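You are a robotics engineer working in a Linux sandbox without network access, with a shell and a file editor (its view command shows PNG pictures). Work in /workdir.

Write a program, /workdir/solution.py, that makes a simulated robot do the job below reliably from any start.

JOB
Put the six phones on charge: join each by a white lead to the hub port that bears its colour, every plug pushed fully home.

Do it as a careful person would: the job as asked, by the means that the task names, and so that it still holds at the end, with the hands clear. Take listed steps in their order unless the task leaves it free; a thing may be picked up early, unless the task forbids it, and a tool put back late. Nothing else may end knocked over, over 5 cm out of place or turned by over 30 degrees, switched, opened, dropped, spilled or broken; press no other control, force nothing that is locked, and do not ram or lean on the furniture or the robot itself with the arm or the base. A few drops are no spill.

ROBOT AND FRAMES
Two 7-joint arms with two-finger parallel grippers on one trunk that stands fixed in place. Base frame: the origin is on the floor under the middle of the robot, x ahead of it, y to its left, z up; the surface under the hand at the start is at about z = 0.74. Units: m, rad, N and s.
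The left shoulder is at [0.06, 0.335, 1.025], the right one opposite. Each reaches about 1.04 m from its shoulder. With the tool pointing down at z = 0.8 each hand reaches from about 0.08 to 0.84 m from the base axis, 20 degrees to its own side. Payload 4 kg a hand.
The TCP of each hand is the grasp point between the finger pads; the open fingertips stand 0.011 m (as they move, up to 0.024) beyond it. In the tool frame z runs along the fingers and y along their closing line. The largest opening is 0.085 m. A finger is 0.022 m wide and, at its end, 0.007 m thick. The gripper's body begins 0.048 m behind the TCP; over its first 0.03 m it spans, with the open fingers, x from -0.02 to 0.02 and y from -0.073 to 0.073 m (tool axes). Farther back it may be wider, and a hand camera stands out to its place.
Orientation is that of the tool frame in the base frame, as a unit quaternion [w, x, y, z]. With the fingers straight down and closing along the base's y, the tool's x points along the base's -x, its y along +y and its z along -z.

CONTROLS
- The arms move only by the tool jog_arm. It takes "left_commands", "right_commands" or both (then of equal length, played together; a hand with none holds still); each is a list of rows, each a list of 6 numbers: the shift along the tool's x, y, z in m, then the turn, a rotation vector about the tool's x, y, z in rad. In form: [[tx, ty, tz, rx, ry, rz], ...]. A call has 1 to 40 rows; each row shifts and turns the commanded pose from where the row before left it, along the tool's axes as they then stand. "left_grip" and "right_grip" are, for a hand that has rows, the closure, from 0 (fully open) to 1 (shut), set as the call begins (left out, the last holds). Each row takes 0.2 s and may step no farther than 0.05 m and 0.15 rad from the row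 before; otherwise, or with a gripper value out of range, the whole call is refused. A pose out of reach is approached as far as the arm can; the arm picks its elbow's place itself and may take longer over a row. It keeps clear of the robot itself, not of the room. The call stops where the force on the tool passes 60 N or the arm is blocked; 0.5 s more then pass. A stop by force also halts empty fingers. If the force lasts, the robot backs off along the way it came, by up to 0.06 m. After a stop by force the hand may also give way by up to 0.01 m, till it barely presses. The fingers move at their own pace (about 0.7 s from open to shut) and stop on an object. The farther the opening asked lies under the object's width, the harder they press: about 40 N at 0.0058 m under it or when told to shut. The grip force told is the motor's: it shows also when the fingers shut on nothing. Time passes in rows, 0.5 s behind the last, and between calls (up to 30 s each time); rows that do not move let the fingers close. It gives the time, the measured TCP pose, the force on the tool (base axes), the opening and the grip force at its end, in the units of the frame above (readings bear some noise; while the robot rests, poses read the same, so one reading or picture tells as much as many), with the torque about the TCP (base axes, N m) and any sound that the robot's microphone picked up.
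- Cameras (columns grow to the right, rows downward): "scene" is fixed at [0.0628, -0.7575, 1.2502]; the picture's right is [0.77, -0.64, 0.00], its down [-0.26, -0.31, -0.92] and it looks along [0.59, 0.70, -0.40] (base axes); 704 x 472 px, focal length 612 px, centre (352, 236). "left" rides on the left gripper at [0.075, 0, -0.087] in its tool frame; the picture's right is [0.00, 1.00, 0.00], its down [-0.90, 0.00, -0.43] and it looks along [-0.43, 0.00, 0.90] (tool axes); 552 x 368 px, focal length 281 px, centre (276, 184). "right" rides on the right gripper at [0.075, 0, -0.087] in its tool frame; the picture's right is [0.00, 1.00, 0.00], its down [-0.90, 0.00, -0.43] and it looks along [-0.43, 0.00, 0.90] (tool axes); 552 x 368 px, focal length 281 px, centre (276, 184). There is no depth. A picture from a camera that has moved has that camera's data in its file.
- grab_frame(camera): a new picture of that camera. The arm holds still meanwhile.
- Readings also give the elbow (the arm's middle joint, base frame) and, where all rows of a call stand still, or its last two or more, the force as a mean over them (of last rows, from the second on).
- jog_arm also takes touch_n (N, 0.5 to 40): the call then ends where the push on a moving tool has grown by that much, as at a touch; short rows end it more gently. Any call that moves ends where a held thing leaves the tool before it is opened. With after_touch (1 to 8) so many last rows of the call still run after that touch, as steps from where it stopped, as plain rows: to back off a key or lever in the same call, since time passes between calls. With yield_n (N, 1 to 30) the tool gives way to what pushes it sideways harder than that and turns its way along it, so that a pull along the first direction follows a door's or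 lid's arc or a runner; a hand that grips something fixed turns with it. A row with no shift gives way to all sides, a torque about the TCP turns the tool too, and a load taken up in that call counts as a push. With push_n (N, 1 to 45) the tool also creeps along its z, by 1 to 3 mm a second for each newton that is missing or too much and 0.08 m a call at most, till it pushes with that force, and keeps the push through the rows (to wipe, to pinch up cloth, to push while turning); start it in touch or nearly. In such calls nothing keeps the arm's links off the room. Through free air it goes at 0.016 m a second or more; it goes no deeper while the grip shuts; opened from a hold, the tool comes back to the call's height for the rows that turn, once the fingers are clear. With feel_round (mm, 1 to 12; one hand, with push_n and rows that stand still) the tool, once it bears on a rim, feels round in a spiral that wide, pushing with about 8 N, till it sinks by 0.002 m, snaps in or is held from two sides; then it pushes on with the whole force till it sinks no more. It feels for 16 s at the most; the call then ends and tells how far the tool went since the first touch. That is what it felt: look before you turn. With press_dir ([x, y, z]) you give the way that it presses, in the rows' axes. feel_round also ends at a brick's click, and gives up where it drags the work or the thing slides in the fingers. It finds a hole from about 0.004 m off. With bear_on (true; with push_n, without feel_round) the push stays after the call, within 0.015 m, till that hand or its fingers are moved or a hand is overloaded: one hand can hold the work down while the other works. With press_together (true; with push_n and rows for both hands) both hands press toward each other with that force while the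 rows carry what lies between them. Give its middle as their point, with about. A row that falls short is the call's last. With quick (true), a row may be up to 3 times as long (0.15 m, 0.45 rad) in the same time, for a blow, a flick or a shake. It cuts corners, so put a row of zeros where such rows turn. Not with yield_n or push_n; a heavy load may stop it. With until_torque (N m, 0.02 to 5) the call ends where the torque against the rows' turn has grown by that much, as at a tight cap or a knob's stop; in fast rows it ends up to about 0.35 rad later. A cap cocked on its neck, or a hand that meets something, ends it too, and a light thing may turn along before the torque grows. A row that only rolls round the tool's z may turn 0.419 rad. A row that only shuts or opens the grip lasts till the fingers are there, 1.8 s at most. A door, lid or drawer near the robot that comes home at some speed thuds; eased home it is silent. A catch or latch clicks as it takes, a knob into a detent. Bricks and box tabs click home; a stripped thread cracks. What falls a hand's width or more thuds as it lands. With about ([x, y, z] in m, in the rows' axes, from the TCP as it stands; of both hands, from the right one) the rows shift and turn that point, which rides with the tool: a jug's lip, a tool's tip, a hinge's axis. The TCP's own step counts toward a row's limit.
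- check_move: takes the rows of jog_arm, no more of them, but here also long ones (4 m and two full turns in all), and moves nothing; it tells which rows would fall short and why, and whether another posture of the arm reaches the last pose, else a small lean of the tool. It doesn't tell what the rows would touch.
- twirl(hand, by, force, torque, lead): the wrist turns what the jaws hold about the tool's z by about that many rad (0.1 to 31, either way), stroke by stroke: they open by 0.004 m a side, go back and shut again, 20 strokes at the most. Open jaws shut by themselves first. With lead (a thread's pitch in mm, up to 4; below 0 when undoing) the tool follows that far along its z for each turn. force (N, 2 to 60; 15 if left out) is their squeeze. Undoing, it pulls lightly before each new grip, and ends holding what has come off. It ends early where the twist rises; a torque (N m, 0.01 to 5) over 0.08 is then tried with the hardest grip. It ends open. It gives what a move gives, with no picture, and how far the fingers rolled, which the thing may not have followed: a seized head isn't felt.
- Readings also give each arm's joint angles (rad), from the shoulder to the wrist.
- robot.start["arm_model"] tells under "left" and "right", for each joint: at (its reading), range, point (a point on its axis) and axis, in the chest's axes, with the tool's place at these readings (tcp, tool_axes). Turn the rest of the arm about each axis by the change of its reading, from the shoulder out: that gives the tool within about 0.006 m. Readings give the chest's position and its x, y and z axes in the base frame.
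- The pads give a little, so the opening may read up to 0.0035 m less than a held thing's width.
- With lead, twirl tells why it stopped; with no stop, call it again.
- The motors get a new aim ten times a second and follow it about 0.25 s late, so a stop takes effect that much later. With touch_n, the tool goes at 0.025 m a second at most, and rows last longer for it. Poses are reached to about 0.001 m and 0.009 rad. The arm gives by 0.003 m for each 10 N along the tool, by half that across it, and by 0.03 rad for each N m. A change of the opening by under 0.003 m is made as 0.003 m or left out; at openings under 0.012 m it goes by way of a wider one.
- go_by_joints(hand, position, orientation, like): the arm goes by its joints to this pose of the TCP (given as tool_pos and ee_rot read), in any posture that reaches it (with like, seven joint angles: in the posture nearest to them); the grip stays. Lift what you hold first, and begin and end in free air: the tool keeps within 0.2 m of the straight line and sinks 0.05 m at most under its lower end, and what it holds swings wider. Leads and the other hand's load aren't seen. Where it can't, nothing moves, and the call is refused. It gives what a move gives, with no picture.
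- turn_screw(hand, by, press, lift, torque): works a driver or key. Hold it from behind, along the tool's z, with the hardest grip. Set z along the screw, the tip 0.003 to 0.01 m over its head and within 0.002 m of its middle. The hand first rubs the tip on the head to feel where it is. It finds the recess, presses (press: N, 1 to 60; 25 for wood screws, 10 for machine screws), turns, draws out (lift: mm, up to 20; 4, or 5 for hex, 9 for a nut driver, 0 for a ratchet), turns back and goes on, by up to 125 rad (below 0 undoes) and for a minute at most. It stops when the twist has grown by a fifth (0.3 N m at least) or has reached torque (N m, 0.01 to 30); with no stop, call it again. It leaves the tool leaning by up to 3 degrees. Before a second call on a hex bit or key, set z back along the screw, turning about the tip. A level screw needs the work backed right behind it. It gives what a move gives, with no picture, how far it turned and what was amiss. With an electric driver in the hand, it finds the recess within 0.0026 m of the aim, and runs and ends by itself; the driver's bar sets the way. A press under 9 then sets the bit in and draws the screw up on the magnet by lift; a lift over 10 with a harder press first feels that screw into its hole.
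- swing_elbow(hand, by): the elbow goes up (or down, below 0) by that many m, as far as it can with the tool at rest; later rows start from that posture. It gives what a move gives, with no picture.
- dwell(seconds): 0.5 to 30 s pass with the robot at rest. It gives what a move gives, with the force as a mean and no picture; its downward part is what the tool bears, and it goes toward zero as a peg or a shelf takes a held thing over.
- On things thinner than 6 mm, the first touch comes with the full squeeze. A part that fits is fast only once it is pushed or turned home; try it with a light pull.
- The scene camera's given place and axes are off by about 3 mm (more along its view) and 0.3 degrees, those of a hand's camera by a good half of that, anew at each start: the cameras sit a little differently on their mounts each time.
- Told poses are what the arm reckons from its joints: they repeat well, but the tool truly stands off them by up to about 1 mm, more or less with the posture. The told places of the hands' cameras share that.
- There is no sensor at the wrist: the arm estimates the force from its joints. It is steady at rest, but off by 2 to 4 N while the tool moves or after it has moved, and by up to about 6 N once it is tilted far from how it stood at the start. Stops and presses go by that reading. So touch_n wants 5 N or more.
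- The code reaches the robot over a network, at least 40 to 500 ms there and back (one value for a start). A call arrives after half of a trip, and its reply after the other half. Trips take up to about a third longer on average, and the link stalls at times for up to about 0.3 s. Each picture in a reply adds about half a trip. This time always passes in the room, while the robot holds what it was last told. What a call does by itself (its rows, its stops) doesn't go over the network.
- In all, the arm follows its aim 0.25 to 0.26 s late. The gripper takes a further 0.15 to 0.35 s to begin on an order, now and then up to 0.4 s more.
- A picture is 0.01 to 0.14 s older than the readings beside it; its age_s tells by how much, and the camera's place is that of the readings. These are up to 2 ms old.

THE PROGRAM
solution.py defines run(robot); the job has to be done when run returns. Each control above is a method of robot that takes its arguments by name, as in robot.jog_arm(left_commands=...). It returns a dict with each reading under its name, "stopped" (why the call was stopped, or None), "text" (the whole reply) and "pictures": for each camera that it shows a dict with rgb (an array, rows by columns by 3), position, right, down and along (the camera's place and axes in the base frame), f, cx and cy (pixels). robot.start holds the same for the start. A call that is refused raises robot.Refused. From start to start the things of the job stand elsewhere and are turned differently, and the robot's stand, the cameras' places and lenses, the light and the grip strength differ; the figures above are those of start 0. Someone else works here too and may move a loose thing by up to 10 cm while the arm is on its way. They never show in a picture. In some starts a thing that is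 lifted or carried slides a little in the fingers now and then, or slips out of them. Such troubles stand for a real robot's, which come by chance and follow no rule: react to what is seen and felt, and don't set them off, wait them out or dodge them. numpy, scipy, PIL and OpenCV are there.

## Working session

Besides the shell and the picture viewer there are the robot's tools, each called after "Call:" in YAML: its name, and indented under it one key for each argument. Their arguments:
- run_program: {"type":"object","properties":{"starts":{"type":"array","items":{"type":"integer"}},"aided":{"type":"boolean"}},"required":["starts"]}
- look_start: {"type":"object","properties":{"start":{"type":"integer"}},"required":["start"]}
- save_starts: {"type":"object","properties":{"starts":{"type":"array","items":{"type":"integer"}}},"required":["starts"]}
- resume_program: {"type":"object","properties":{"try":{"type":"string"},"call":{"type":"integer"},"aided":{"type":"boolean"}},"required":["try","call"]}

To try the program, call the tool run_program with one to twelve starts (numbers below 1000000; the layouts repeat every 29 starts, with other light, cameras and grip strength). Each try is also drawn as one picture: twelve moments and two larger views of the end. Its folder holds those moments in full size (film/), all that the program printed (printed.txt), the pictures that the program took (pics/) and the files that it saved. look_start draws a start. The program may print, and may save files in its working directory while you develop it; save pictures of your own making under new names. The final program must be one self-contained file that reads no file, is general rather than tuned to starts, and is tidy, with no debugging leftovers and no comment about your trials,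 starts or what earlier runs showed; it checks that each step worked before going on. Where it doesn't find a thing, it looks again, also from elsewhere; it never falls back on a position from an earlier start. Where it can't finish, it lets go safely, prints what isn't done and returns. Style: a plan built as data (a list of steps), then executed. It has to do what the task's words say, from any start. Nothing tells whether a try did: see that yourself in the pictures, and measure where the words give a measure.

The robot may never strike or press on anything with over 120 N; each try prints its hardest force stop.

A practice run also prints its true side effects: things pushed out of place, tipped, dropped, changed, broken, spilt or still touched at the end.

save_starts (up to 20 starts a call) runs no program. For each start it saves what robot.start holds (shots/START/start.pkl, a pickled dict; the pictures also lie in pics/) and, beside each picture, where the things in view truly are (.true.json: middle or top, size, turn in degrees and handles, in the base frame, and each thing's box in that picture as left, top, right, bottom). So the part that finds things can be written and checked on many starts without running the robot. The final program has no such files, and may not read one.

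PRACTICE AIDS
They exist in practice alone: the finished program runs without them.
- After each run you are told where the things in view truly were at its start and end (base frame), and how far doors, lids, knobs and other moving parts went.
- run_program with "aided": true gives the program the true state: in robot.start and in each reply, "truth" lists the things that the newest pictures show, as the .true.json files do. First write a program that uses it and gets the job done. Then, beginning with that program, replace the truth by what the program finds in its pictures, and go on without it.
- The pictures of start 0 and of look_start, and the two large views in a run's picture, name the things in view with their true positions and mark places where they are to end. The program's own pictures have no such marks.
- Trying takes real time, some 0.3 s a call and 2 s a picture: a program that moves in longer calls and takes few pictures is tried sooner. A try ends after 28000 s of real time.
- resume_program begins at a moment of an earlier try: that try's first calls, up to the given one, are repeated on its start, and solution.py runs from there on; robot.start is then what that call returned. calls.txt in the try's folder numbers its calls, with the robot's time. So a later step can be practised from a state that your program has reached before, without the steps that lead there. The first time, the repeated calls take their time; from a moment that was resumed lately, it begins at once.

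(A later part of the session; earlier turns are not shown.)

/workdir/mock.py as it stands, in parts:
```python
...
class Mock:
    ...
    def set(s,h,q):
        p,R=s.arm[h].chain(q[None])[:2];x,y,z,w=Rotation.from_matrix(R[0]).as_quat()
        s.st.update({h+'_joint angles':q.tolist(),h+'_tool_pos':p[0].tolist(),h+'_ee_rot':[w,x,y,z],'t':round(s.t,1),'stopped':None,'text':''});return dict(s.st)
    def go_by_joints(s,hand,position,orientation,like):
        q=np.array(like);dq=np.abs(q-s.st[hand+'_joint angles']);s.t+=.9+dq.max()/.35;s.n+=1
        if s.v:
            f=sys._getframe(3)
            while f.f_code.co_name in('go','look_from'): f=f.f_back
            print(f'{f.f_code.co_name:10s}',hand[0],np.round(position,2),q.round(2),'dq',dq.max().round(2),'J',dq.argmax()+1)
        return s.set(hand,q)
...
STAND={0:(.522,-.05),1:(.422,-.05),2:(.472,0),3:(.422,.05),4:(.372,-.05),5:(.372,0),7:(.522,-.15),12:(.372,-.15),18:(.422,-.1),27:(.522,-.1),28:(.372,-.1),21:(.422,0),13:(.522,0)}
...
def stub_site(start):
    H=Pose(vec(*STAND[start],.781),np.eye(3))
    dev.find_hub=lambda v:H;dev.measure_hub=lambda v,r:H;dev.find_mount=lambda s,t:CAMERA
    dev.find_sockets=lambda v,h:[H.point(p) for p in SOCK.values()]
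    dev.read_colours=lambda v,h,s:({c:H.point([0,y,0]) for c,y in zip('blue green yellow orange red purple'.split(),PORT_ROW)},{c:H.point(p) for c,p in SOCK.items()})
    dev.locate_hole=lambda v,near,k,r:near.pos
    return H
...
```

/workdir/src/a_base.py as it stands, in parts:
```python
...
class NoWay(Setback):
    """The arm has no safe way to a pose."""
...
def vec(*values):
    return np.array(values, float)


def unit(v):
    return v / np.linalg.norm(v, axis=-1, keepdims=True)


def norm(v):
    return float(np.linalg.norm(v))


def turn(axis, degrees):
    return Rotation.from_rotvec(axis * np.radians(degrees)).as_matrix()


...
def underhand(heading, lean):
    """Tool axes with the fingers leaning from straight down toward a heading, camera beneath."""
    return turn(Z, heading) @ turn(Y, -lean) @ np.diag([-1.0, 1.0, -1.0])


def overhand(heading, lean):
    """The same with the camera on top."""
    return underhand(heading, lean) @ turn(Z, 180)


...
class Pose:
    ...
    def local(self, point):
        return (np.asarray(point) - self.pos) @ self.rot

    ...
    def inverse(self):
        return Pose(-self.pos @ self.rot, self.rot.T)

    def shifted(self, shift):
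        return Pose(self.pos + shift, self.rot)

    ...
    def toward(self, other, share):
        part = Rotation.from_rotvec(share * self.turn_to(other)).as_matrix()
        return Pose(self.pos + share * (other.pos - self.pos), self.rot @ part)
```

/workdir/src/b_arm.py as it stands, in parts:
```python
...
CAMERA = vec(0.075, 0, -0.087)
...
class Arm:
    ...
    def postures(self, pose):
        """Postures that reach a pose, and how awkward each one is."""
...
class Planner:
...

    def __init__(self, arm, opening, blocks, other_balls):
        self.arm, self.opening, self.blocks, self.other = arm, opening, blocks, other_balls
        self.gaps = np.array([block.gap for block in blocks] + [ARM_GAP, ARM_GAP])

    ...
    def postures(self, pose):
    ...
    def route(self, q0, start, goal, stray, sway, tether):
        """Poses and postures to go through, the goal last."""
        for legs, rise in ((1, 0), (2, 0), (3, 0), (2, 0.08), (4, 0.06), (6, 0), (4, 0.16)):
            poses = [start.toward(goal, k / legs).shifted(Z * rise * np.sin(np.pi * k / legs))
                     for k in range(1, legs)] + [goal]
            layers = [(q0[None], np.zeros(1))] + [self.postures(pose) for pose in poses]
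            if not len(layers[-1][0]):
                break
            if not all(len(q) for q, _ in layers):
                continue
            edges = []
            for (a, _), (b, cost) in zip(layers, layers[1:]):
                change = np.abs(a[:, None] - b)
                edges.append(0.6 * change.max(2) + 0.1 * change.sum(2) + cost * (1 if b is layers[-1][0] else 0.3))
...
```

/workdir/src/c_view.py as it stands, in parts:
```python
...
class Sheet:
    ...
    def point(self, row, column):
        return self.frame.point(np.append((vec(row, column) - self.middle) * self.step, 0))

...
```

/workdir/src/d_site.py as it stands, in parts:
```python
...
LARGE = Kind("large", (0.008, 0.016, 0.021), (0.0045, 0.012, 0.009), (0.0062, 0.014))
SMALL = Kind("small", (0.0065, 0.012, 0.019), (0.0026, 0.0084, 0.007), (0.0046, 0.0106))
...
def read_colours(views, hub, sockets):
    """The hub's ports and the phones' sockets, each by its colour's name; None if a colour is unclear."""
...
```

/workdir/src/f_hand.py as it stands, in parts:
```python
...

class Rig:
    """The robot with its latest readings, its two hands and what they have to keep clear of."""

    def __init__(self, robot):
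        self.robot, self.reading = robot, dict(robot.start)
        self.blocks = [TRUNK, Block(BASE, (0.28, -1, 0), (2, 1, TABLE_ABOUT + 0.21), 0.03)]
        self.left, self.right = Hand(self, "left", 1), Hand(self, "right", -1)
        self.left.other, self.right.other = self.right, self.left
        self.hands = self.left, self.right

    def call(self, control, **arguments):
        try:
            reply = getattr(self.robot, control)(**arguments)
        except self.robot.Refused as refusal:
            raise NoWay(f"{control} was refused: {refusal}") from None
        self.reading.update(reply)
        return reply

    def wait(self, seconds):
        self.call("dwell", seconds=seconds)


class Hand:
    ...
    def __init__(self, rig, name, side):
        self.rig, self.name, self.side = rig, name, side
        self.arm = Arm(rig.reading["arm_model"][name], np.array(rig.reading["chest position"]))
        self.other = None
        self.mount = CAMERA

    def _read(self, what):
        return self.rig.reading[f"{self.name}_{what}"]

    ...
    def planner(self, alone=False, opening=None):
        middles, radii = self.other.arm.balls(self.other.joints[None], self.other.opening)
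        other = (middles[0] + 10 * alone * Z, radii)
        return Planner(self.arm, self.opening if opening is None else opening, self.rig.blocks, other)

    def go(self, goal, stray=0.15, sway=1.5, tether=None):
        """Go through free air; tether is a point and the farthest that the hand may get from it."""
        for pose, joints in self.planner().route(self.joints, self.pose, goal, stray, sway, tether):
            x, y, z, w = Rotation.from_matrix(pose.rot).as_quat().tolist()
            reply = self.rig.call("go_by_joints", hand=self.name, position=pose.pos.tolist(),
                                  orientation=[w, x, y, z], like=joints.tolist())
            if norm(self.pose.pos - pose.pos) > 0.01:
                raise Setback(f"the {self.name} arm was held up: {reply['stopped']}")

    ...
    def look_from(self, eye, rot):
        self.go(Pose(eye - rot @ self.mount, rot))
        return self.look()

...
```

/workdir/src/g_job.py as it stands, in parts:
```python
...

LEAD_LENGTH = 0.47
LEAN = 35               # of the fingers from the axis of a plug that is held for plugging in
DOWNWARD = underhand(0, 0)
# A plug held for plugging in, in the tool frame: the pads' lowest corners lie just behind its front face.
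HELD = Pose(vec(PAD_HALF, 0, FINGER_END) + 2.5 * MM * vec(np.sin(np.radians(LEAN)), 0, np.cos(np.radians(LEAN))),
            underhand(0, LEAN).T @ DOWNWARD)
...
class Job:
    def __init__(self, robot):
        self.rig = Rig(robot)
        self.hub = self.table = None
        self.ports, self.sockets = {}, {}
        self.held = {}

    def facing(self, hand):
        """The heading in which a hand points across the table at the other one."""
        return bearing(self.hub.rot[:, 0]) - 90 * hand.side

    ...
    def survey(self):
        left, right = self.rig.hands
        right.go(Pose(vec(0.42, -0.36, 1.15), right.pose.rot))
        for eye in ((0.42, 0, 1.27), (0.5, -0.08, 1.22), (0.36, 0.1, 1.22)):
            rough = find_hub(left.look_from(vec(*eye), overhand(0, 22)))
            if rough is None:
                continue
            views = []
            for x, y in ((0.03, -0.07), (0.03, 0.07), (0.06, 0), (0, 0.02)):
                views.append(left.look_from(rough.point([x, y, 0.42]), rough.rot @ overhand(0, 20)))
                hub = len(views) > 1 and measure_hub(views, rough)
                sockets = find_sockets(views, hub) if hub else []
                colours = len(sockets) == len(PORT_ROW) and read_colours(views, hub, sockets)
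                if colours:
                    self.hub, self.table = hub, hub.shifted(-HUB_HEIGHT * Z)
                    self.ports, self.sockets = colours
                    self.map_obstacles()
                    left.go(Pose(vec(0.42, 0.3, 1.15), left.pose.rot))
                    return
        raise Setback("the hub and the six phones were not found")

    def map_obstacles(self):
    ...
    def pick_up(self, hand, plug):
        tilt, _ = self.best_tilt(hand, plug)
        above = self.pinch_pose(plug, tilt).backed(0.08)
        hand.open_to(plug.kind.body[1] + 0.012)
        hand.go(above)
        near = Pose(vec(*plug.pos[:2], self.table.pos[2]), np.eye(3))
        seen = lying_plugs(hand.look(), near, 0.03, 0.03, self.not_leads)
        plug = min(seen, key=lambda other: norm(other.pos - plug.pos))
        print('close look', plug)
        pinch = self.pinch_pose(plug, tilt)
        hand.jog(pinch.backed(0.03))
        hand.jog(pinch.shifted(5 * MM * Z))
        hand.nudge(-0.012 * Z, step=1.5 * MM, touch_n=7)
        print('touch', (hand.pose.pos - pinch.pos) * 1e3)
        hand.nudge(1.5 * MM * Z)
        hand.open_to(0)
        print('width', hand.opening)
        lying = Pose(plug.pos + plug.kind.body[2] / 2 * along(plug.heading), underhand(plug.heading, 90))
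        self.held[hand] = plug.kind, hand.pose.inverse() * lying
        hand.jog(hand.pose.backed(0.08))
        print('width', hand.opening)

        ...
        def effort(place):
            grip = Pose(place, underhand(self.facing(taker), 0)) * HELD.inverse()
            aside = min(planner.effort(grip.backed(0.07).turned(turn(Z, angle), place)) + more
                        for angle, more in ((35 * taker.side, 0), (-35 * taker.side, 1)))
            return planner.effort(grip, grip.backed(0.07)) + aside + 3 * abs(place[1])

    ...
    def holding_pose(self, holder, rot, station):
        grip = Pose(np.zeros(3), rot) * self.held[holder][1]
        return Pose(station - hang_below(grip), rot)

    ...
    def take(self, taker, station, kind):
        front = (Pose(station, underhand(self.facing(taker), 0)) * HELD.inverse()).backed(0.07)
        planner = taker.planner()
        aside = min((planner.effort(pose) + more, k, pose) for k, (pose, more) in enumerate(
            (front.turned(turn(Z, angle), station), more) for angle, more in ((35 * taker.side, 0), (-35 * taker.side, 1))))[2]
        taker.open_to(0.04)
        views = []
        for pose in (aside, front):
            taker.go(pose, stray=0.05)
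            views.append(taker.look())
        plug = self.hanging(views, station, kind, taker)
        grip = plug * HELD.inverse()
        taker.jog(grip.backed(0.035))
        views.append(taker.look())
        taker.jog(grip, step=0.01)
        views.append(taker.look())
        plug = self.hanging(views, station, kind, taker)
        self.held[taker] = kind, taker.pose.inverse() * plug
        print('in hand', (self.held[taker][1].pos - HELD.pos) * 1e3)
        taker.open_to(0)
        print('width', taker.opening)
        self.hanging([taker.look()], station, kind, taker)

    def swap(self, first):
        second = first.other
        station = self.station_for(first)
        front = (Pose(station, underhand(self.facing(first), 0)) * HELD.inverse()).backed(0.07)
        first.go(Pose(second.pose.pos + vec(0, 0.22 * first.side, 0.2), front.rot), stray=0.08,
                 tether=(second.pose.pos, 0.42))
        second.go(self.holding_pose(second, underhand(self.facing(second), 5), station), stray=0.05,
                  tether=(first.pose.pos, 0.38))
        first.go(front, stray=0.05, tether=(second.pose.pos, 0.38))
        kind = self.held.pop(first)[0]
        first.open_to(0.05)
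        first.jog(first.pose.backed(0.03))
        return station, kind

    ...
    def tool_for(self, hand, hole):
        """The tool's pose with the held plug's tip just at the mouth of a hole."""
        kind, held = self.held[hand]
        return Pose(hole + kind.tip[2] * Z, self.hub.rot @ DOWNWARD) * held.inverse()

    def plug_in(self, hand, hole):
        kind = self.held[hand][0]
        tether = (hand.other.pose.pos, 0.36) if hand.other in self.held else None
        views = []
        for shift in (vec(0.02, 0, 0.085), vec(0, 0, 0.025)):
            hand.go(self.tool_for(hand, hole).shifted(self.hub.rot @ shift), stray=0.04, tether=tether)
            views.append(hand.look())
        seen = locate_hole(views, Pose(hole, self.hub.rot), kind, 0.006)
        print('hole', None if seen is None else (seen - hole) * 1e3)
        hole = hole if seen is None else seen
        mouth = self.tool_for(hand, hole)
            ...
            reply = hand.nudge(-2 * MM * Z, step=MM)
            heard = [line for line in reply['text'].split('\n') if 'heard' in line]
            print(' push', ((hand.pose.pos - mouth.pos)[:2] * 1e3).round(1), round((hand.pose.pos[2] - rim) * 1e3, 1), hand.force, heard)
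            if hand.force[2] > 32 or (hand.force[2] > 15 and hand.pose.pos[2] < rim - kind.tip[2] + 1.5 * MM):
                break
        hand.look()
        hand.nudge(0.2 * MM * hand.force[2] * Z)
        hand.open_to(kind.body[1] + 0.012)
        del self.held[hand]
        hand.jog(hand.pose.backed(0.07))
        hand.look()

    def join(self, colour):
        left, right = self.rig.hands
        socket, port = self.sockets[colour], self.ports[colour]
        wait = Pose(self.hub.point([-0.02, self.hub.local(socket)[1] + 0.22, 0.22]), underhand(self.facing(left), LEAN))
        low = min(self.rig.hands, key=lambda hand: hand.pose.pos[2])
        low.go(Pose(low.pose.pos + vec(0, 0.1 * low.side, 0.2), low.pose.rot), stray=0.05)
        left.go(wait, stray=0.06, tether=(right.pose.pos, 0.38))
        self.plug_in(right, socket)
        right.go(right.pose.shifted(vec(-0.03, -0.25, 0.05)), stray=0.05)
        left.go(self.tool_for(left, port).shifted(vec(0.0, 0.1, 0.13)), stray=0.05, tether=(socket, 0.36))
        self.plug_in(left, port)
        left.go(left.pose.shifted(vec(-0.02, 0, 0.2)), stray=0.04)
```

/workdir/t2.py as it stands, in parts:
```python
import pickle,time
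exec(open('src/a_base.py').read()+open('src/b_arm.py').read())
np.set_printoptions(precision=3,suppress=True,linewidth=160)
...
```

```bash
cd /workdir && python3 - <<'E'
import re
s=open('src/f_hand.py').read()
s=s.replace('''        self.mount = CAMERA

''','''        self.mount = CAMERA
        self.kind = self.plug = None    # of the plug that it holds: its kind, its pose in the tool frame

''',1)
s=s.replace("def go(self, goal, stray=0.15, sway=1.5, tether=None):","def go(self, goal, stray=0.15, tether=None):")
s=s.replace('''        for pose, joints in self.planner().route''','''        sway = 1.5 if self.kind else np.inf
        for pose, joints in self.planner().route''')
open('src/f_hand.py','w').write(s)
s=open('src/g_job.py').read()
s=s.replace("        self.held = {}\n","")
s=s.replace("self.held[hand] = plug.kind,","hand.kind, hand.plug = plug.kind,").replace("self.held[holder][1]","holder.plug")
s=s.replace("self.held[taker] = kind,","taker.kind, taker.plug = kind,").replace("self.held[taker][1]","taker.plug")
s=s.replace("kind = self.held.pop(first)[0]","kind, first.kind = first.kind, None").replace("kind, held = self.held[hand]","kind, held = hand.kind, hand.plug")
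s=s.replace("kind = self.held[hand][0]","kind = hand.kind").replace("if hand.other in self.held","if hand.other.kind").replace("del self.held[hand]","hand.kind = None")
open('src/g_job.py','w').write(s)
E
grep -n "held" src/g_job.py; timeout 500 python3 t9.py 1
```

```text
4:LEAN = 35               # of the fingers from the axis of a plug that is held for plugging in
6:# A plug held for plugging in, in the tool frame: the pads' lowest corners lie just behind its front face.
14:    """Where a lead's free plug comes to hang when its other plug is held at this pose."""
184:        """The tool's pose with the held plug's tip just at the mouth of a hole."""
185:        kind, held = hand.kind, hand.plug
186:        return Pose(hole + kind.tip[2] * Z, self.hub.rot @ DOWNWARD) * held.inverse()
survey     r [ 0.42 -0.36  1.15] [-1.05  0.42 -1.5   1.38  0.43  1.71  2.77] dq 0.44 J 1
survey     l [ 0.38 -0.    1.16] [ 1.01  0.18  0.    1.36  0.33  1.4  -1.03] dq 3.34 J 7
survey     l [ 0.41 -0.12  1.09] [ 1.07  0.49  0.    1.12  0.31  1.37 -1.11] dq 0.31 J 2
survey     l [0.41 0.02 1.09] [ 0.9   0.2   0.    1.53  0.29  1.2  -0.98] dq 0.42 J 4
survey     l [0.42 0.3  1.15] [ 0.94 -0.21  0.65  1.73  0.23  1.25 -0.32] dq 0.65 J 7
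park       r [ 0.38 -0.2   1.04] [-0.14  0.12  0.01  1.95 -0.64  1.25 -1.16] dq 3.92 J 7
plugs_beside l [0.57 0.21 1.05] [ 0.57  0.38  0.46  1.43 -0.14  1.17 -0.11] dq 0.59 J 2
pick_up    l [0.52 0.18 0.84] [ 0.53  0.65  0.33  1.67 -0.26  0.87 -0.38] dq 0.3 J 6
hang_out   l [0.52 0.18 1.13] [ 0.28 -0.01  0.01  1.79 -0.09  0.74 -0.1 ] dq 0.67 J 2
hang_out   l [0.52 0.18 1.42] [ 0.55 -0.22  0.46  1.48 -0.64  0.84  0.75] dq 0.86 J 7
hang_out   l [0.32 0.07 1.42] [ 0.82 -0.17  0.75  1.42 -1.1   1.63  1.3 ] dq 0.79 J 6
hang_out   l [0.32 0.07 1.28] [ 0.84 -0.2   0.8   1.87 -1.09  1.45  1.7 ] dq 0.45 J 4
take       r [0.35 0.04 0.89] [ 0.29  0.64 -0.35  1.79 -0.56  0.85 -1.14] dq 0.52 J 2
take       r [0.32 0.04 0.89] [ 0.01  0.56 -0.83  2.19 -0.4   0.15 -1.85] dq 0.71 J 7
swap       l [0.32 0.3  1.03] [-0.49  0.07  0.01  2.05 -0.54  1.38 -0.87] dq 2.56 J 7
1 (0.422, -0.05) no safe way to [ 0.322 -0.157  1.206] ['one:19', 'swap:950', 'go:738']
```

```bash
cd /workdir && python3 - <<'E'
s=open('src/f_hand.py').read()
s=s.replace('''    def wait(self, seconds):
''','''    def go_together(self, goals, stray=0.05):
        """Take both hands to their goals by turns, never farther apart than the lead between them allows."""
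        goals = dict(goals)
        while goals:
            moved = False
            for hand, goal in list(goals.items()):
                for share in (1, 0.7, 0.4):
                    stop = hand.pose.toward(goal, share)
                    if share < 1 and norm(stop.pos - hand.pose.pos) < 0.03:
                        break
                    try:
                        hand.go(stop, stray, (hand.other.pose.pos, LEAD_SPAN))
                    except NoWay:
                        continue
                    moved = True
                    if share == 1:
                        del goals[hand]
                    break
            if not moved:
                raise NoWay("the hands are in each other's way")

    def wait(self, seconds):
''')
s=s.replace('''class Rig:''','''LEAD_LENGTH = 0.47
LEAD_SPAN = 0.38        # the farthest that its two plugs are taken apart


class Rig:''')
open('src/f_hand.py','w').write(s)
s=open('src/g_job.py').read()
s=s.replace("LEAD_LENGTH = 0.47\n","")
a=s.index("        second.go(self.holding_pose(second");b=s.index("        kind, first.kind")
s=s[:a]+'''        self.rig.go_together({second: self.holding_pose(second, underhand(self.facing(second), 5), station),
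                              first: front})
'''+s[b:]
open('src/g_job.py','w').write(s)
E
sed -i "s/in('go','look_from')/in('go','look_from','go_together')/" mock.py; timeout 500 python3 t9.py 1 | tail -n +14; timeout 550 python3 t9.py
```

```text
take       r [0.32 0.04 0.89] [ 0.01  0.56 -0.83  2.19 -0.4   0.15 -1.85] dq 0.71 J 7
swap       l [0.32 0.3  1.03] [-0.49  0.07  0.01  2.05 -0.54  1.38 -0.87] dq 2.56 J 7
swap       r [ 0.32 -0.02  0.98] [-0.08  0.24 -0.84  1.99 -0.17  0.72 -2.18] dq 0.76 J 6
swap       l [0.32 0.06 0.93] [ 0.33  0.22  0.01  2.29 -1.02  0.7  -1.06] dq 0.82 J 1
swap       r [ 0.32 -0.16  1.21] [ 0.51 -0.02  0.01  1.36 -0.08  1.75 -2.09] dq 1.03 J 6
swap       l [ 0.32 -0.04  0.89] [ 0.62  0.4   0.    2.22 -1.32  0.51 -1.  ] dq 0.3 J 5
take       l [ 0.35 -0.04  0.89] [ 0.53  0.6   0.    1.8  -0.77  0.96 -0.96] dq 0.42 J 4
take       l [ 0.32 -0.04  0.89] [ 0.99  0.43  0.48  2.23 -1.41  0.7  -0.93] dq 0.64 J 5
join       l [0.32 0.02 1.03] [ 0.46  0.05  0.01  2.06 -0.74  0.88 -1.58] dq 0.96 J 5
1 (0.422, -0.05) no safe way to [0.402 0.258 1.001] ['one:19', 'join:1036', 'go:763']
0 (0.522, -0.05) no safe way to [0.677 0.038 1.038] ['one:19', 'join:1037', 'plug_in:993', 'go:763']
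1 (0.422, -0.05) no safe way to [0.402 0.258 1.001] ['one:19', 'join:1036', 'go:763']
2 (0.472, 0) no safe way to [0.452 0.308 1.001] ['one:19', 'join:1036', 'go:763']
3 (0.422, 0.05) no safe way to [0.402 0.358 1.001] ['one:19', 'join:1036', 'go:763']
4 (0.372, -0.05) no safe way to [0.352 0.258 1.001] ['one:19', 'join:1036', 'go:763']
5 (0.372, 0) no safe way to [0.352 0.308 1.001] ['one:19', 'join:1036', 'go:763']
7 (0.522, -0.15) no safe way to [ 0.511 -0.22   1.094] ['one:9', 'survey:848', 'look_from:792', 'go:763']
12 (0.372, -0.15) no safe way to [0.352 0.158 1.001] ['one:19', 'join:1036', 'go:763']
18 (0.422, -0.1) no safe way to [0.402 0.208 1.001] ['one:19', 'join:1036', 'go:763']
27 (0.522, -0.1) no safe way to [ 0.677 -0.012  1.038] ['one:19', 'join:1037', 'plug_in:993', 'go:763']
28 (0.372, -0.1) no safe way to [0.352 0.208 1.001] ['one:19', 'join:1036', 'go:763']
21 (0.422, 0) no safe way to [0.402 0.308 1.001] ['one:19', 'join:1036', 'go:763']
13 (0.522, 0) no safe way to [0.502 0.308 1.001] ['one:19', 'join:1036', 'go:763']
```

```bash
cd /workdir && cat > /tmp/d2.py <<'E'
import sys; sys.path.insert(0,'/workdir')
from mock import *
for s in STAND:
    H=stub_site(s);r=Mock(s);j=Job(r)
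    j.hub,j.table=H,H.shifted(-.041*Z);j.ports,j.sockets=dev.read_colours(0,H,0);j.map_obstacles()
    print(s,STAND[s])
    for h in j.rig.hands:
        out=[]
        for kind,holes in ((SMALL,j.sockets),(LARGE,j.ports)):
            for c in 'purple red orange yellow green blue'.split():
                rot=underhand(j.facing(h),0)
                m=Pose(holes[c],rot)*HELD.inverse()
                out.append(h.planner(True,.02).effort(m,m.shifted(vec(0,0,.09))))
        print('   ',h.name[0],' '.join('%4.1f'%o for o in out[:6]),' | ',' '.join('%4.1f'%o for o in out[6:]))
E
python3 /tmp/d2.py; sed -n 180,190p src/g_job.py
```

```text
0 (0.522, -0.05)
    l  0.6  0.8  0.9  0.8  1.7  0.8  |   1.6  1.7  2.2  2.1  2.3  2.2
    r  0.8  0.8  0.6  0.8  0.6  0.8  |   2.3  2.3  2.1  2.2  1.6  1.6
1 (0.422, -0.05)
    l  0.6  0.8  0.6  0.8  0.6  0.8  |   1.7  1.9  2.6  2.4  2.6  2.5
    r  0.6  0.8  0.6  0.8  0.6  0.8  |   2.6  2.6  2.3  2.3  1.8  1.7
2 (0.472, 0)
    l  0.6  0.8  0.6  0.8  0.6  0.8  |   1.6  1.7  2.3  2.2  2.4  2.4
    r  0.6  0.8  0.6  0.8  0.6  0.8  |   2.4  2.4  2.2  2.3  1.7  1.6
3 (0.422, 0.05)
    l  0.6  0.8  0.6  0.8  0.6  0.8  |   1.7  1.8  2.3  2.3  2.6  2.6
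    r  0.6  0.8  0.6  0.8  0.6  0.8  |   2.5  2.6  2.4  2.6  1.9  1.7
4 (0.372, -0.05)
    l  0.6  0.8  0.6  0.8  0.6  0.8  |   2.1  2.1  2.7  2.6  2.8  2.6
    r  0.6  0.8  0.6  0.8  0.6  0.8  |   2.8  2.7  2.6  2.7  2.1  2.0
5 (0.372, 0)
    l  0.6  0.8  0.6  0.8  0.6  0.8  |   2.0  2.2  2.6  2.6  2.8  2.8
    r  0.6  0.8  0.6  0.8  0.6  0.8  |   2.8  2.8  2.6  2.6  2.2  2.0
7 (0.522, -0.15)
    l  0.9  0.8  1.8  0.8  inf  1.5  |   1.6  1.7  2.2  2.1  2.3  2.2
    r  0.6  0.8  0.6  0.8  0.6  0.8  |   2.2  2.3  2.1  2.2  1.6  1.6
12 (0.372, -0.15)
    l  0.6  0.8  0.6  0.8  0.6  0.8  |   2.1  2.2  2.7  2.5  2.5  2.4
    r  0.6  0.8  0.6  0.8  0.6  0.8  |   2.7  2.8  2.5  2.5  1.9  1.6
18 (0.422, -0.1)
    l  0.6  0.8  0.6  0.8  0.6  0.8  |   1.9  2.0  2.5  2.4  2.5  2.5
    r  0.6  0.8  0.6  0.8  0.6  0.8  |   2.6  2.5  2.2  2.3  1.7  1.6
27 (0.522, -0.1)
    l  0.8  0.8  1.2  0.8  inf  1.0  |   1.6  1.7  2.2  2.1  2.3  2.2
    r  0.7  0.8  0.6  0.8  0.6  0.8  |   2.2  2.3  2.1  2.2  1.6  1.6
28 (0.372, -0.1)
    l  0.6  0.8  0.6  0.8  0.6  0.8  |   2.0  2.2  2.7  2.7  2.7  2.5
    r  0.6  0.8  0.6  0.8  0.6  0.8  |   2.7  2.8  2.6  2.6  2.0  1.8
21 (0.422, 0)
    l  0.6  0.8  0.6  0.8  0.6  0.8  |   1.7  1.8  2.4  2.4  2.6  2.5
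    r  0.6  0.8  0.6  0.8  0.6  0.8  |   2.5  2.6  2.4  2.4  1.8  1.7
13 (0.522, 0)
    l  0.6  0.8  0.7  0.8  1.1  0.8  |   1.6  1.6  2.2  2.1  2.3  2.3
    r  1.1  0.8  0.7  0.8  0.6  0.8  |   2.3  2.3  2.1  2.2  1.6  1.6

    def tool_for(self, hand, hole):
        """The tool's pose with the held plug's tip just at the mouth of a hole."""
        kind, held = hand.kind, hand.plug
        return Pose(hole + kind.tip[2] * Z, self.hub.rot @ DOWNWARD) * held.inverse()

    def plug_in(self, hand, hole):
        kind = hand.kind
        tether = (hand.other.pose.pos, 0.36) if hand.other.kind else None
        views = []
        for shift in (vec(0.02, 0, 0.085), vec(0, 0, 0.025)):
```

```bash
cd /workdir && sed -i 's/rot=underhand(j.facing(h),0)/rot=underhand(0,0)/' /tmp/d2.py && python3 /tmp/d2.py
```

```text
0 (0.522, -0.05)
    l  0.7  0.7  0.7  0.7  0.9  0.7  |   1.4  1.2  1.0  0.9  0.8  0.7
    r  0.7  0.7  0.7  0.8  0.7  1.1  |   0.9  1.1  1.3  1.4  1.7  1.9
1 (0.422, -0.05)
    l  0.8  0.9  0.7  0.7  0.7  0.7  |   1.3  1.2  1.1  0.9  0.8  0.7
    r  0.7  0.7  0.8  0.9  1.2  1.5  |   0.9  1.1  1.3  1.5  2.3  3.5
2 (0.472, 0)
    l  0.8  1.0  0.7  0.8  0.7  0.7  |   1.5  1.4  1.3  1.1  0.9  0.8
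    r  0.7  0.7  0.7  0.8  0.8  1.0  |   0.8  0.9  1.1  1.3  1.4  1.5
3 (0.422, 0.05)
    l  1.2  1.5  0.8  0.9  0.7  0.7  |   3.5  2.3  1.5  1.3  1.1  0.9
    r  0.7  0.7  0.7  0.7  0.8  0.9  |   0.7  0.8  0.9  1.1  1.2  1.3
4 (0.372, -0.05)
    l  0.8  0.9  0.7  0.7  0.7  0.7  |   1.5  1.1  1.0  0.8  0.8  0.7
    r  0.7  0.7  0.9  0.9  1.3  1.6  |   0.9  1.1  1.2  1.9  3.2  inf
5 (0.372, 0)
    l  0.9  1.0  0.8  0.8  0.7  0.7  |   2.9  1.7  1.2  1.1  0.8  0.8
    r  0.7  0.7  0.8  0.8  0.9  1.0  |   0.8  0.8  1.1  1.2  1.7  2.9
7 (0.522, -0.15)
    l  0.7  0.7  1.0  0.7  inf  1.6  |   0.9  0.9  0.7  0.7  0.7  0.7
    r  0.7  0.8  0.7  1.1  1.1  1.8  |   1.4  1.4  1.8  2.0  2.4  2.6
12 (0.372, -0.15)
    l  0.7  0.7  0.7  0.7  0.9  0.7  |   0.9  0.8  0.7  0.7  0.7  0.7
    r  0.9  0.9  1.4  1.7  2.0  2.6  |   1.4  2.3  inf  inf  inf  inf
18 (0.422, -0.1)
    l  0.7  0.8  0.7  0.7  0.7  0.7  |   1.2  1.1  0.9  0.8  0.7  0.7
    r  0.7  0.8  1.0  1.0  1.5  1.8  |   1.1  1.3  1.6  2.5  4.1  inf
27 (0.522, -0.1)
    l  0.7  0.7  0.7  0.7  1.7  0.8  |   1.1  1.0  0.9  0.7  0.7  0.7
    r  0.7  0.7  0.7  1.0  1.0  1.3  |   1.1  1.3  1.4  1.7  2.0  2.3
28 (0.372, -0.1)
    l  0.7  0.8  0.7  0.7  0.7  0.7  |   1.1  0.9  0.8  0.7  0.7  0.7
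    r  0.8  0.8  1.0  1.1  1.7  2.2  |   1.1  1.3  2.1  3.6  inf  inf
21 (0.422, 0)
    l  0.9  1.0  0.7  0.8  0.7  0.7  |   2.1  1.4  1.2  1.1  0.9  0.8
    r  0.7  0.7  0.7  0.8  0.9  1.0  |   0.8  0.9  1.1  1.2  1.4  2.1
13 (0.522, 0)
    l  0.7  0.9  0.7  0.7  0.7  0.7  |   1.5  1.4  1.3  1.0  0.9  0.8
    r  0.7  0.7  0.7  0.7  0.7  0.9  |   0.8  0.9  1.0  1.3  1.4  1.5
```

```bash
cd /workdir && python3 - <<'E'
s=open('src/g_job.py').read()
a=s.index("    def join(self, colour):")
s=s[:a]+'''    def join(self, colour):
        left, right = self.rig.hands
        socket, port = self.sockets[colour], self.ports[colour]
        wait = Pose(self.hub.point([0.0, self.hub.local(socket)[1] + 0.22, 0.25]), self.hub.rot @ underhand(0, LEAN))
        self.rig.go_together({left: wait, right: self.tool_for(right, socket).shifted(vec(0, 0, 0.13))})
        self.plug_in(right, socket)
        right.go(right.pose.shifted(vec(-0.03, -0.25, 0.05)), stray=0.05)
        left.go(self.tool_for(left, port).shifted(vec(0.0, 0.1, 0.13)), stray=0.05, tether=(socket, 0.36))
        self.plug_in(left, port)
        left.go(left.pose.shifted(vec(-0.02, 0, 0.2)), stray=0.04)


'''
s=s.replace("views.append(left.look_from(rough.point([x, y, 0.42]), rough.rot @ overhand(0, 20)))","views.append(left.look_from(rough.point([x, y, 0.42]), rough.rot @ overhand(0, 20)))")
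open('src/g_job.py','w').write(s)
E
timeout 500 python3 t9.py 1 | tail -n +22; timeout 550 python3 t9.py
```

```text
join       l [0.36 0.06 0.91] [ 1.22  0.23  0.78  2.46 -1.73  0.41 -1.09] dq 0.38 J 2
join       r [ 0.49 -0.02  1.12] [ 1.68  0.41  1.39  1.53 -0.41  1.07 -2.94] dq 1.38 J 3
join       l [0.42 0.26 1.03] [ 2.18  0.44  2.33  2.29 -0.66  0.63 -2.6 ] dq 1.56 J 3
join       r [0.51 0.   1.11] [ 1.66  0.7   1.67  1.5  -0.77  1.17 -2.87] dq 0.36 J 5
join       r [0.54 0.02 1.09] [ 1.61  0.87  1.75  1.44 -0.91  1.21 -3.01] dq 0.16 J 2
1 (0.422, -0.05) the hands are in each other's way ['one:19', 'join:1034']
0 (0.522, -0.05) the hands are in each other's way ['one:19', 'join:1034']
1 (0.422, -0.05) the hands are in each other's way ['one:19', 'join:1034']
2 (0.472, 0) the hands are in each other's way ['one:19', 'join:1034']
3 (0.422, 0.05) the hands are in each other's way ['one:19', 'join:1034']
4 (0.372, -0.05) the hands are in each other's way ['one:19', 'join:1034']
5 (0.372, 0) the hands are in each other's way ['one:19', 'join:1034']
7 (0.522, -0.15) no safe way to [ 0.511 -0.22   1.094] ['one:9', 'survey:848', 'look_from:792', 'go:763']
12 (0.372, -0.15) the hands are in each other's way ['one:19', 'join:1034']
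18 (0.422, -0.1) the hands are in each other's way ['one:19', 'join:1034']
27 (0.522, -0.1) the hands are in each other's way ['one:19', 'join:1034']
28 (0.372, -0.1) the hands are in each other's way ['one:19', 'join:1034']
21 (0.422, 0) the hands are in each other's way ['one:19', 'join:1034']
13 (0.522, 0) the hands are in each other's way ['one:19', 'join:1034']
```

```bash
cd /workdir && cat > /tmp/d3.py <<'E'
import sys; sys.path.insert(0,'/workdir')
from mock import *
for s in (0,1,3,4,7,12):
    H=stub_site(s);r=Mock(s);j=Job(r)
    j.hub,j.table=H,H.shifted(-.041*Z);j.ports,j.sockets=dev.read_colours(0,H,0);j.map_obstacles()
    print(s,STAND[s])
    for h,holes in zip(j.rig.hands,(j.ports,j.sockets)):
        for c in 'purple orange blue'.split():
            m=Pose(holes[c],underhand(0,0))*HELD.inverse()
            q,cost=h.planner(True,.02).postures(m)
            out=''
            for sel in ((q[:,5]>0)&(q[:,6]<0),(q[:,5]>0)&(q[:,6]>0),q[:,5]<0):
                k=np.where(sel,cost,99).argmin()
                out+=' | %4.1f %s'%(cost[k],' '.join('%4.1f'%x for x in q[k])) if sel.any() else ' |'+' '*40
            print('  ',h.name[0],c[:3],out)
E
python3 /tmp/d3.py
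```

```text
0 (0.522, -0.05)
   l pur  |  2.5  1.4  0.9  0.9  2.1 -1.7  0.2 -2.3 |  1.1  0.4  0.8 -0.6  2.0  1.7  0.8  0.9 |  1.4  0.4  0.8 -0.6  2.0 -1.4 -0.8 -2.3
   l ora  |  3.7  1.6  1.1  1.2  1.9 -1.3  0.5 -3.0 |  0.9  1.3  0.8  0.6  1.8  0.4  0.2  1.9 |  1.3  0.5  0.9 -0.6  1.8 -1.6 -0.9 -2.2
   l blu  |                                         |  0.7  1.0  0.9  0.0  1.4  0.9  0.7  1.4 |  1.2  1.0  0.9  0.0  1.4 -2.2 -0.7 -1.7
   r pur  |                                         |  0.7  0.7  0.7 -0.0  1.3  0.6  0.7  2.0 |  1.2  0.6  0.7 -0.3  1.3 -2.3 -0.8 -1.3
   r ora  |  2.5  1.3  1.0  1.4  1.6 -1.1  0.8 -2.9 |  0.7  0.6  0.6 -0.0  1.5  0.6  0.6  2.1 |  1.2  0.4  0.6 -0.3  1.5 -2.2 -0.7 -1.3
   r blu  |  1.6  1.2  0.6  1.1  1.9 -1.0  0.4 -2.7 |  1.0  0.8  0.5  0.4  1.9  0.3  0.2  2.4 |  1.5 -0.0  0.6 -0.8  1.9 -1.8 -0.7 -1.6
1 (0.422, -0.05)
   l pur  |  3.0  1.6  0.8  1.0  2.3 -2.0  0.2 -2.1 |  1.1  0.5  0.7 -0.6  2.2  1.7  0.9  0.6 |  1.3  0.5  0.7 -0.6  2.2 -1.4 -0.9 -2.6
   l ora  |                                         |  1.0  0.9  0.7 -0.3  2.0  1.5  0.7  0.8 |  1.3  0.7  0.8 -0.6  2.0 -1.6 -0.9 -2.4
   l blu  |                                         |  0.7  1.2  0.8  0.0  1.6  1.0  0.7  1.2 |  1.2  1.2  0.8  0.0  1.6 -2.2 -0.7 -2.0
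   r pur  |                                         |  0.7  0.9  0.6  0.0  1.6  0.8  0.7  1.8 |  1.2  0.9  0.6  0.0  1.6 -2.4 -0.7 -1.4
   r ora  |  2.4 -1.7 -0.9 -1.7  1.8 -1.1  0.7 -2.8 |  0.8  1.0  0.5  0.4  1.8  0.5  0.4  2.1 |  1.3  0.4  0.5 -0.4  1.8 -2.1 -0.7 -1.6
   r blu  |  1.9  1.5  0.6  1.3  2.2 -1.0  0.3 -2.7 |  1.2 -0.1  0.5 -0.9  2.1  1.5  0.8  1.2 |  1.5 -0.1  0.5 -0.9  2.1 -1.7 -0.8 -1.9
3 (0.422, 0.05)
   l pur  |  2.7 -1.8 -0.8 -2.2  2.5 -2.6  0.4 -1.3 |  2.3  0.3  0.7 -0.7  2.5  2.0  0.9  0.4 |  2.5  0.3  0.7 -0.7  2.5 -1.1 -0.9 -2.7
   l ora  |  1.9  1.4  0.7  0.7  2.3  2.4  0.2 -0.3 |  1.2  0.5  0.7 -0.7  2.3  1.8  0.9  0.5 |  1.4  0.5  0.7 -0.7  2.3 -1.4 -0.9 -2.6
   l blu  |                                         |  0.9  1.5  0.8  0.6  1.9  0.5  0.3  1.5 |  1.3  0.9  0.8 -0.3  1.9 -1.7 -0.8 -2.3
   r pur  |                                         |  0.7  1.0  0.7  0.0  1.3  0.7  0.9  1.8 |  1.2  1.0  0.7  0.0  1.3 -2.5 -0.9 -1.3
   r ora  |                                         |  0.7  0.9  0.6  0.0  1.6  0.7  0.7  1.8 |  1.2  0.9  0.6  0.0  1.6 -2.4 -0.7 -1.4
   r blu  |                                         |  0.9  1.4  0.5  0.8  2.0  0.1  0.3  2.3 |  1.3  0.5  0.5 -0.4  2.0 -1.9 -0.7 -1.8
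4 (0.372, -0.05)
   l pur  |                                         |  1.2  0.7  0.7 -0.7  2.3  1.7  1.0  0.4 |  1.5  0.7  0.7 -0.7  2.3 -1.4 -1.0 -2.7
   l ora  |                                         |  0.9  1.0  0.7 -0.3  2.1  1.4  0.8  0.6 |  1.3  1.0  0.7 -0.3  2.1 -1.7 -0.8 -2.5
   l blu  |                                         |  0.7  1.3  0.8  0.0  1.7  1.0  0.7  1.1 |  1.2  1.3  0.8  0.0  1.7 -2.2 -0.7 -2.1
   r pur  |                                         |  0.7  0.9  0.5  0.0  1.7  0.8  0.7  1.6 |  1.2  0.9  0.5  0.0  1.7 -2.3 -0.7 -1.5
   r ora  |  3.5 -1.5 -0.9 -1.6  1.9 -1.1  0.7 -2.9 |  0.9  0.5  0.4 -0.5  1.9  1.1  0.7  1.4 |  1.3  0.5  0.4 -0.5  1.9 -2.0 -0.7 -1.7
   r blu  |  2.1 -1.5 -0.5 -1.8  2.3 -1.0  0.3 -2.8 |  1.2  1.6  0.4  1.1  2.3 -0.1  0.1  2.6 |  1.6 -0.1  0.4 -1.1  2.3 -1.7 -0.8 -2.0
7 (0.522, -0.15)
   l pur  |  4.6  1.7  1.3  1.4  1.8 -1.4  0.7 -3.0 |  0.9  1.3  0.8  0.6  1.8  0.3  0.2  1.9 |  1.3  0.6  0.9 -0.6  1.8 -1.6 -0.9 -2.1
   l ora  |                                         |  0.7  1.2  0.9  0.3  1.5  0.7  0.5  1.6 |  1.2  0.9  0.9 -0.3  1.5 -2.0 -0.8 -1.9
   l blu  |                                         |  0.7  1.1  1.1  0.0  1.0  0.7  0.9  1.6 |  1.2  1.0  1.1 -0.2  1.0 -2.2 -1.0 -1.6
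   r pur  |  2.4  1.3  1.0  1.4  1.6 -1.1  0.8 -2.9 |  0.7  0.6  0.6 -0.0  1.6  0.6  0.5  2.1 |  1.3  0.4  0.6 -0.3  1.6 -2.2 -0.7 -1.3
   r ora  |  1.4  1.0  0.7  1.0  1.7 -0.9  0.5 -2.8 |  0.7  0.7  0.5  0.4  1.7  0.1  0.4  2.7 |  1.5 -0.1  0.6 -0.7  1.7 -1.9 -0.7 -1.3
   r blu  |  1.8  0.9  0.5  0.9  2.0 -1.1  0.3 -2.3 |  1.5 -0.5  0.7 -1.1  2.0  1.5  0.8  1.6 |  1.8 -0.5  0.7 -1.1  2.0 -1.6 -0.8 -1.5
12 (0.372, -0.15)
   l pur  |                                         |  0.9  1.0  0.7 -0.3  2.0  1.4  0.8  0.7 |  1.2  1.0  0.7 -0.3  2.0 -1.7 -0.8 -2.5
   l ora  |                                         |  0.7  1.3  0.8  0.0  1.7  1.0  0.7  1.0 |  1.2  1.3  0.8  0.0  1.7 -2.1 -0.7 -2.1
   l blu  |                                         |  0.7  1.4  1.0  0.0  1.2  0.8  0.9  1.3 |  1.2  1.4  1.0  0.0  1.2 -2.4 -0.9 -1.8
   r pur  |  3.3 -1.5 -0.9 -1.6  1.9 -1.1  0.7 -2.8 |  0.9  1.4  0.5  0.9  2.0  0.0  0.3  2.4 |  1.3  0.4  0.4 -0.5  2.0 -2.0 -0.7 -1.7
   r ora  |  1.6  1.5  0.5  1.3  2.2 -0.9  0.4 -2.7 |  1.1 -0.2  0.5 -1.0  2.1  1.4  0.8  1.4 |  1.5 -0.2  0.5 -1.0  2.1 -1.8 -0.8 -1.8
   r blu  |  2.9 -1.7 -0.5 -1.6  2.4 -1.5  0.4 -1.9 |  2.2 -0.6  0.4 -1.3  2.4  1.6  0.7  1.2 |  2.5 -0.6  0.4 -1.3  2.4 -1.5 -0.7 -1.9
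```

```bash
cd /workdir && cat > /tmp/d4.py <<'E'
import sys; sys.path.insert(0,'/workdir')
from mock import *
H=stub_site(1);r=Mock(1);j=Job(r)
j.hub,j.table=H,H.shifted(-.041*Z);j.ports,j.sockets=dev.read_colours(0,H,0);j.map_obstacles()
L,R=j.rig.hands
j.rig.reading.update(r.set('left',vec(1.22,.23,.78,2.46,-1.73,.41,-1.09)));j.rig.reading.update(r.set('right',vec(.51,-.02,.01,1.36,-.08,1.75,-2.09)))
R.kind,R.plug=SMALL,HELD
g=j.tool_for(R,j.sockets['purple']).shifted(vec(0,0,.13))
for alone in (False,True):
 P=R.planner(alone,.012)
 print(sorted(P.postures(g)[1].round(1)))
 for sway in (1.5,3):
  for stray in (.05,.1,.2):
    try: print(sway,stray,[x[1].round(1) for x in P.route(R.joints,R.pose,g,stray,sway,None)])
    except NoWay as e: print(sway,stray,e)
E
python3 /tmp/d4.py
```

```text
[np.float64(0.0), np.float64(0.1), np.float64(0.1), np.float64(0.2), np.float64(0.3), np.float64(0.5), np.float64(0.5), np.float64(0.5), np.float64(0.5), np.float64(0.6), np.float64(0.6), np.float64(0.6), np.float64(0.6), np.float64(0.7), np.float64(0.8), np.float64(1.0), np.float64(1.0), np.float64(1.0), np.float64(1.0), np.float64(1.0), np.float64(1.1), np.float64(1.1), np.float64(1.2), np.float64(1.4), np.float64(1.4), np.float64(1.5), np.float64(1.6), np.float64(1.7), np.float64(1.7), np.float64(1.9), np.float64(2.0), np.float64(2.0), np.float64(2.0), np.float64(2.0), np.float64(2.0), np.float64(2.1), np.float64(2.1), np.float64(2.2), np.float64(2.4), np.float64(2.5), np.float64(2.6), np.float64(2.6), np.float64(2.6), np.float64(3.0), np.float64(3.2), np.float64(3.5)]
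1.5 0.05 no safe way to [0.557 0.038 1.083]
1.5 0.1 no safe way to [0.557 0.038 1.083]
1.5 0.2 [array([ 1.8,  0. ,  1.3,  1.5, -0.1,  1.4, -2.6]), array([ 1.7,  0.7,  1.8,  1.5, -0.8,  1.3, -2.6]), array([ 0.4,  0.5, -0.7,  1.3, -2.2, -1.2, -1.3])]
3 0.05 no safe way to [0.557 0.038 1.083]
3 0.1 no safe way to [0.557 0.038 1.083]
3 0.2 [array([ 1.8,  0. ,  1.3,  1.5, -0.1,  1.4, -2.6]), array([ 1.7,  0.7,  1.8,  1.5, -0.8,  1.3, -2.6]), array([ 0.4,  0.5, -0.7,  1.3, -2.2, -1.2, -1.3])]
[np.float64(0.0), np.float64(0.1), np.float64(0.1), np.float64(0.2), np.float64(0.3), np.float64(0.5), np.float64(0.5), np.float64(0.5), np.float64(0.5), np.float64(0.6), np.float64(0.6), np.float64(0.6), np.float64(0.6), np.float64(0.7), np.float64(0.8), np.float64(1.0), np.float64(1.0), np.float64(1.0), np.float64(1.0), np.float64(1.0), np.float64(1.1), np.float64(1.1), np.float64(1.2), np.float64(1.4), np.float64(1.4), np.float64(1.5), np.float64(1.6), np.float64(1.7), np.float64(1.7), np.float64(1.9), np.float64(2.0), np.float64(2.0), np.float64(2.0), np.float64(2.0), np.float64(2.0), np.float64(2.1), np.float64(2.1), np.float64(2.2), np.float64(2.4), np.float64(2.5), np.float64(2.6), np.float64(2.6), np.float64(2.6), np.float64(3.0), np.float64(3.2), np.float64(3.5)]
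1.5 0.05 no safe way to [0.557 0.038 1.083]
1.5 0.1 no safe way to [0.557 0.038 1.083]
1.5 0.2 [array([ 1.8,  0. ,  1.3,  1.5, -0.1,  1.4, -2.6]), array([ 1.7,  0.7,  1.8,  1.5, -0.8,  1.3, -2.6]), array([ 0.4,  0.5, -0.7,  1.3, -2.2, -1.2, -1.3])]
3 0.05 no safe way to [0.557 0.038 1.083]
3 0.1 no safe way to [0.557 0.038 1.083]
3 0.2 [array([ 1.8,  0. ,  1.3,  1.5, -0.1,  1.4, -2.6]), array([ 1.7,  0.7,  1.8,  1.5, -0.8,  1.3, -2.6]), array([ 0.4,  0.5, -0.7,  1.3, -2.2, -1.2, -1.3])]
```

```bash
cd /workdir && python3 - <<'E'
s=open('src/b_arm.py').read()
a=s.index("        for legs, rise in ((1, 0)");b=s.index("            layers = [(q0[None]")
s=s[:a]+'''        for legs, rise, lean in self.BENDS:
            poses = []
            for share in np.arange(1, legs) / legs:
                pose, bulge = start.toward(goal, share), np.sin(np.pi * share)
                lifted = turn(unit(np.cross(pose.rot[:, 2], Z) + 1e-9), lean * bulge)
                poses.append(Pose(pose.pos + rise * bulge * Z, lifted @ pose.rot))
            poses.append(goal)
'''+s[b:]
s=s.replace('''    def __init__(self, arm, opening, blocks, other_balls):''','''    # Ways that are tried: the number of legs, how far the hand rises midway, and how far the fingers are raised.
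    BENDS = ((1, 0, 0), (2, 0, 0), (3, 0, 0), (2, 0.08, 0), (3, 0, 25), (4, 0, 45), (4, 0.06, 0), (6, 0, 0),
             (6, 0, 25), (6, 0, 50), (6, -0.08, 30), (4, 0.16, 0))

    def __init__(self, arm, opening, blocks, other_balls):''')
open('src/b_arm.py','w').write(s)
E
python3 /tmp/d4.py | head -7 | tail -6; timeout 500 python3 t9.py 1 | tail -n +22; timeout 550 python3 t9.py
```

```text
1.5 0.05 [array([-0.1, -0.3, -0.3,  2. , -0.7,  0.9, -1.9]), array([ 0.8, -0.2,  0. ,  2.3, -1.2, -0.3, -1.8]), array([ 1. ,  0.1,  0. ,  2. , -1.6, -0.6, -1.7]), array([ 0.6,  0.5, -0.4,  1.3, -2.4, -1.1, -1.2])]
1.5 0.1 [array([ 0.4, -0.3,  0. ,  2. , -0.4,  0.8, -2.1]), array([ 0.8, -0.2,  0. ,  2.3, -1.2, -0.3, -1.8]), array([ 1. ,  0.1,  0. ,  2. , -1.6, -0.6, -1.7]), array([ 0.6,  0.5, -0.4,  1.3, -2.4, -1.1, -1.2])]
1.5 0.2 [array([ 1.8,  0. ,  1.3,  1.5, -0.1,  1.4, -2.6]), array([ 1.7,  0.7,  1.8,  1.5, -0.8,  1.3, -2.6]), array([ 0.4,  0.5, -0.7,  1.3, -2.2, -1.2, -1.3])]
3 0.05 [array([-0.1, -0.3, -0.3,  2. , -0.7,  0.9, -1.9]), array([ 0.8, -0.2,  0. ,  2.3, -1.2, -0.3, -1.8]), array([ 1. ,  0.1,  0. ,  2. , -1.6, -0.6, -1.7]), array([ 0.6,  0.5, -0.4,  1.3, -2.4, -1.1, -1.2])]
3 0.1 [array([ 0.4, -0.3,  0. ,  2. , -0.4,  0.8, -2.1]), array([ 0.8, -0.2,  0. ,  2.3, -1.2, -0.3, -1.8]), array([ 1. ,  0.1,  0. ,  2. , -1.6, -0.6, -1.7]), array([ 0.6,  0.5, -0.4,  1.3, -2.4, -1.1, -1.2])]
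3 0.2 [array([ 1.8,  0. ,  1.3,  1.5, -0.1,  1.4, -2.6]), array([ 1.7,  0.7,  1.8,  1.5, -0.8,  1.3, -2.6]), array([ 0.4,  0.5, -0.7,  1.3, -2.2, -1.2, -1.3])]
join       l [0.36 0.06 0.91] [ 1.22  0.23  0.78  2.46 -1.73  0.41 -1.09] dq 0.38 J 2
join       r [ 0.38 -0.11  1.18] [-0.08 -0.32 -0.27  1.97 -0.66  0.91 -1.89] dq 0.84 J 6
join       r [ 0.44 -0.06  1.14] [ 0.82 -0.18  0.02  2.32 -1.17 -0.31 -1.81] dq 1.22 J 6
join       r [ 0.5  -0.01  1.11] [ 0.97  0.12  0.01  2.04 -1.65 -0.61 -1.71] dq 0.49 J 5
join       r [0.56 0.04 1.08] [ 0.61  0.48 -0.39  1.34 -2.38 -1.08 -1.21] dq 0.73 J 5
join       l [0.42 0.26 1.03] [ 2.18  0.44  2.33  2.29 -0.66  0.63 -2.6 ] dq 1.56 J 3
plug_in    r [0.58 0.04 1.04] [ 0.6   0.54 -0.37  1.39 -2.34 -0.98 -1.26] dq 0.1 J 6
plug_in    r [0.56 0.04 0.98] [ 0.62  0.57 -0.36  1.54 -2.22 -0.87 -1.45] dq 0.19 J 7
join       r [ 0.49 -0.21  1.03] [ 0.45  0.01  0.01  2.09 -2.64 -0.53 -0.81] dq 0.72 J 7
join       l [0.42 0.16 0.95] [ 1.98  0.46  1.62  2.36 -0.7   0.3  -3.01] dq 0.71 J 3
1 (0.422, -0.05) no safe way to [0.437 0.055 0.903] ['one:19', 'join:1046', 'plug_in:1001', 'go:771']
0 (0.522, -0.05) no safe way to [ 0.757 -0.407  1.42 ] ['one:18', 'hang_out:948', 'go:771']
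1 (0.422, -0.05) no safe way to [0.437 0.055 0.903] ['one:19', 'join:1046', 'plug_in:1001', 'go:771']
2 (0.472, 0) no safe way to [ 0.676 -0.275  1.42 ] ['one:18', 'hang_out:948', 'go:771']
3 (0.422, 0.05) jog fell short left [0.4176 0.1135 0.7974] [-2.2861 -0.635  -3.0543  2.4059 -0.8562 -0.5046 -3.0543] ['one:19', 'join:1046', 'plug_in:1026', 'nudge:787', 'jog:784', 'call:702']
4 (0.372, -0.05) no safe way to [0.367 0.113 0.948] ['one:19', 'join:1045', 'go:771']
5 (0.372, 0) jog fell short left [0.3582 0.105  0.8225] [-1.9282 -0.5424 -2.8375  2.4718 -1.033  -0.4002 -3.0543] ['one:19', 'join:1046', 'plug_in:1008', 'jog:784', 'call:702']
7 (0.522, -0.15) no safe way to [ 0.511 -0.22   1.094] ['one:9', 'survey:856', 'look_from:800', 'go:771']
12 (0.372, -0.15) no safe way to [0.517 0.11  1.049] ['one:13', 'plugs_beside:881', 'look_from:800', 'go:771']
18 (0.422, -0.1) no safe way to [0.417 0.105 0.948] ['one:19', 'join:1045', 'go:771']
27 (0.522, -0.1) no safe way to [0.735 0.247 1.42 ] ['one:18', 'hang_out:948', 'go:771']
28 (0.372, -0.1) no safe way to [0.367 0.105 0.948] ['one:19', 'join:1045', 'go:771']
21 (0.422, 0) no safe way to [0.437 0.063 0.903] ['one:19', 'join:1046', 'plug_in:1001', 'go:771']
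13 (0.522, 0) no safe way to [ 0.611 -0.308  1.42 ] ['one:18', 'hang_out:948', 'go:771']
```

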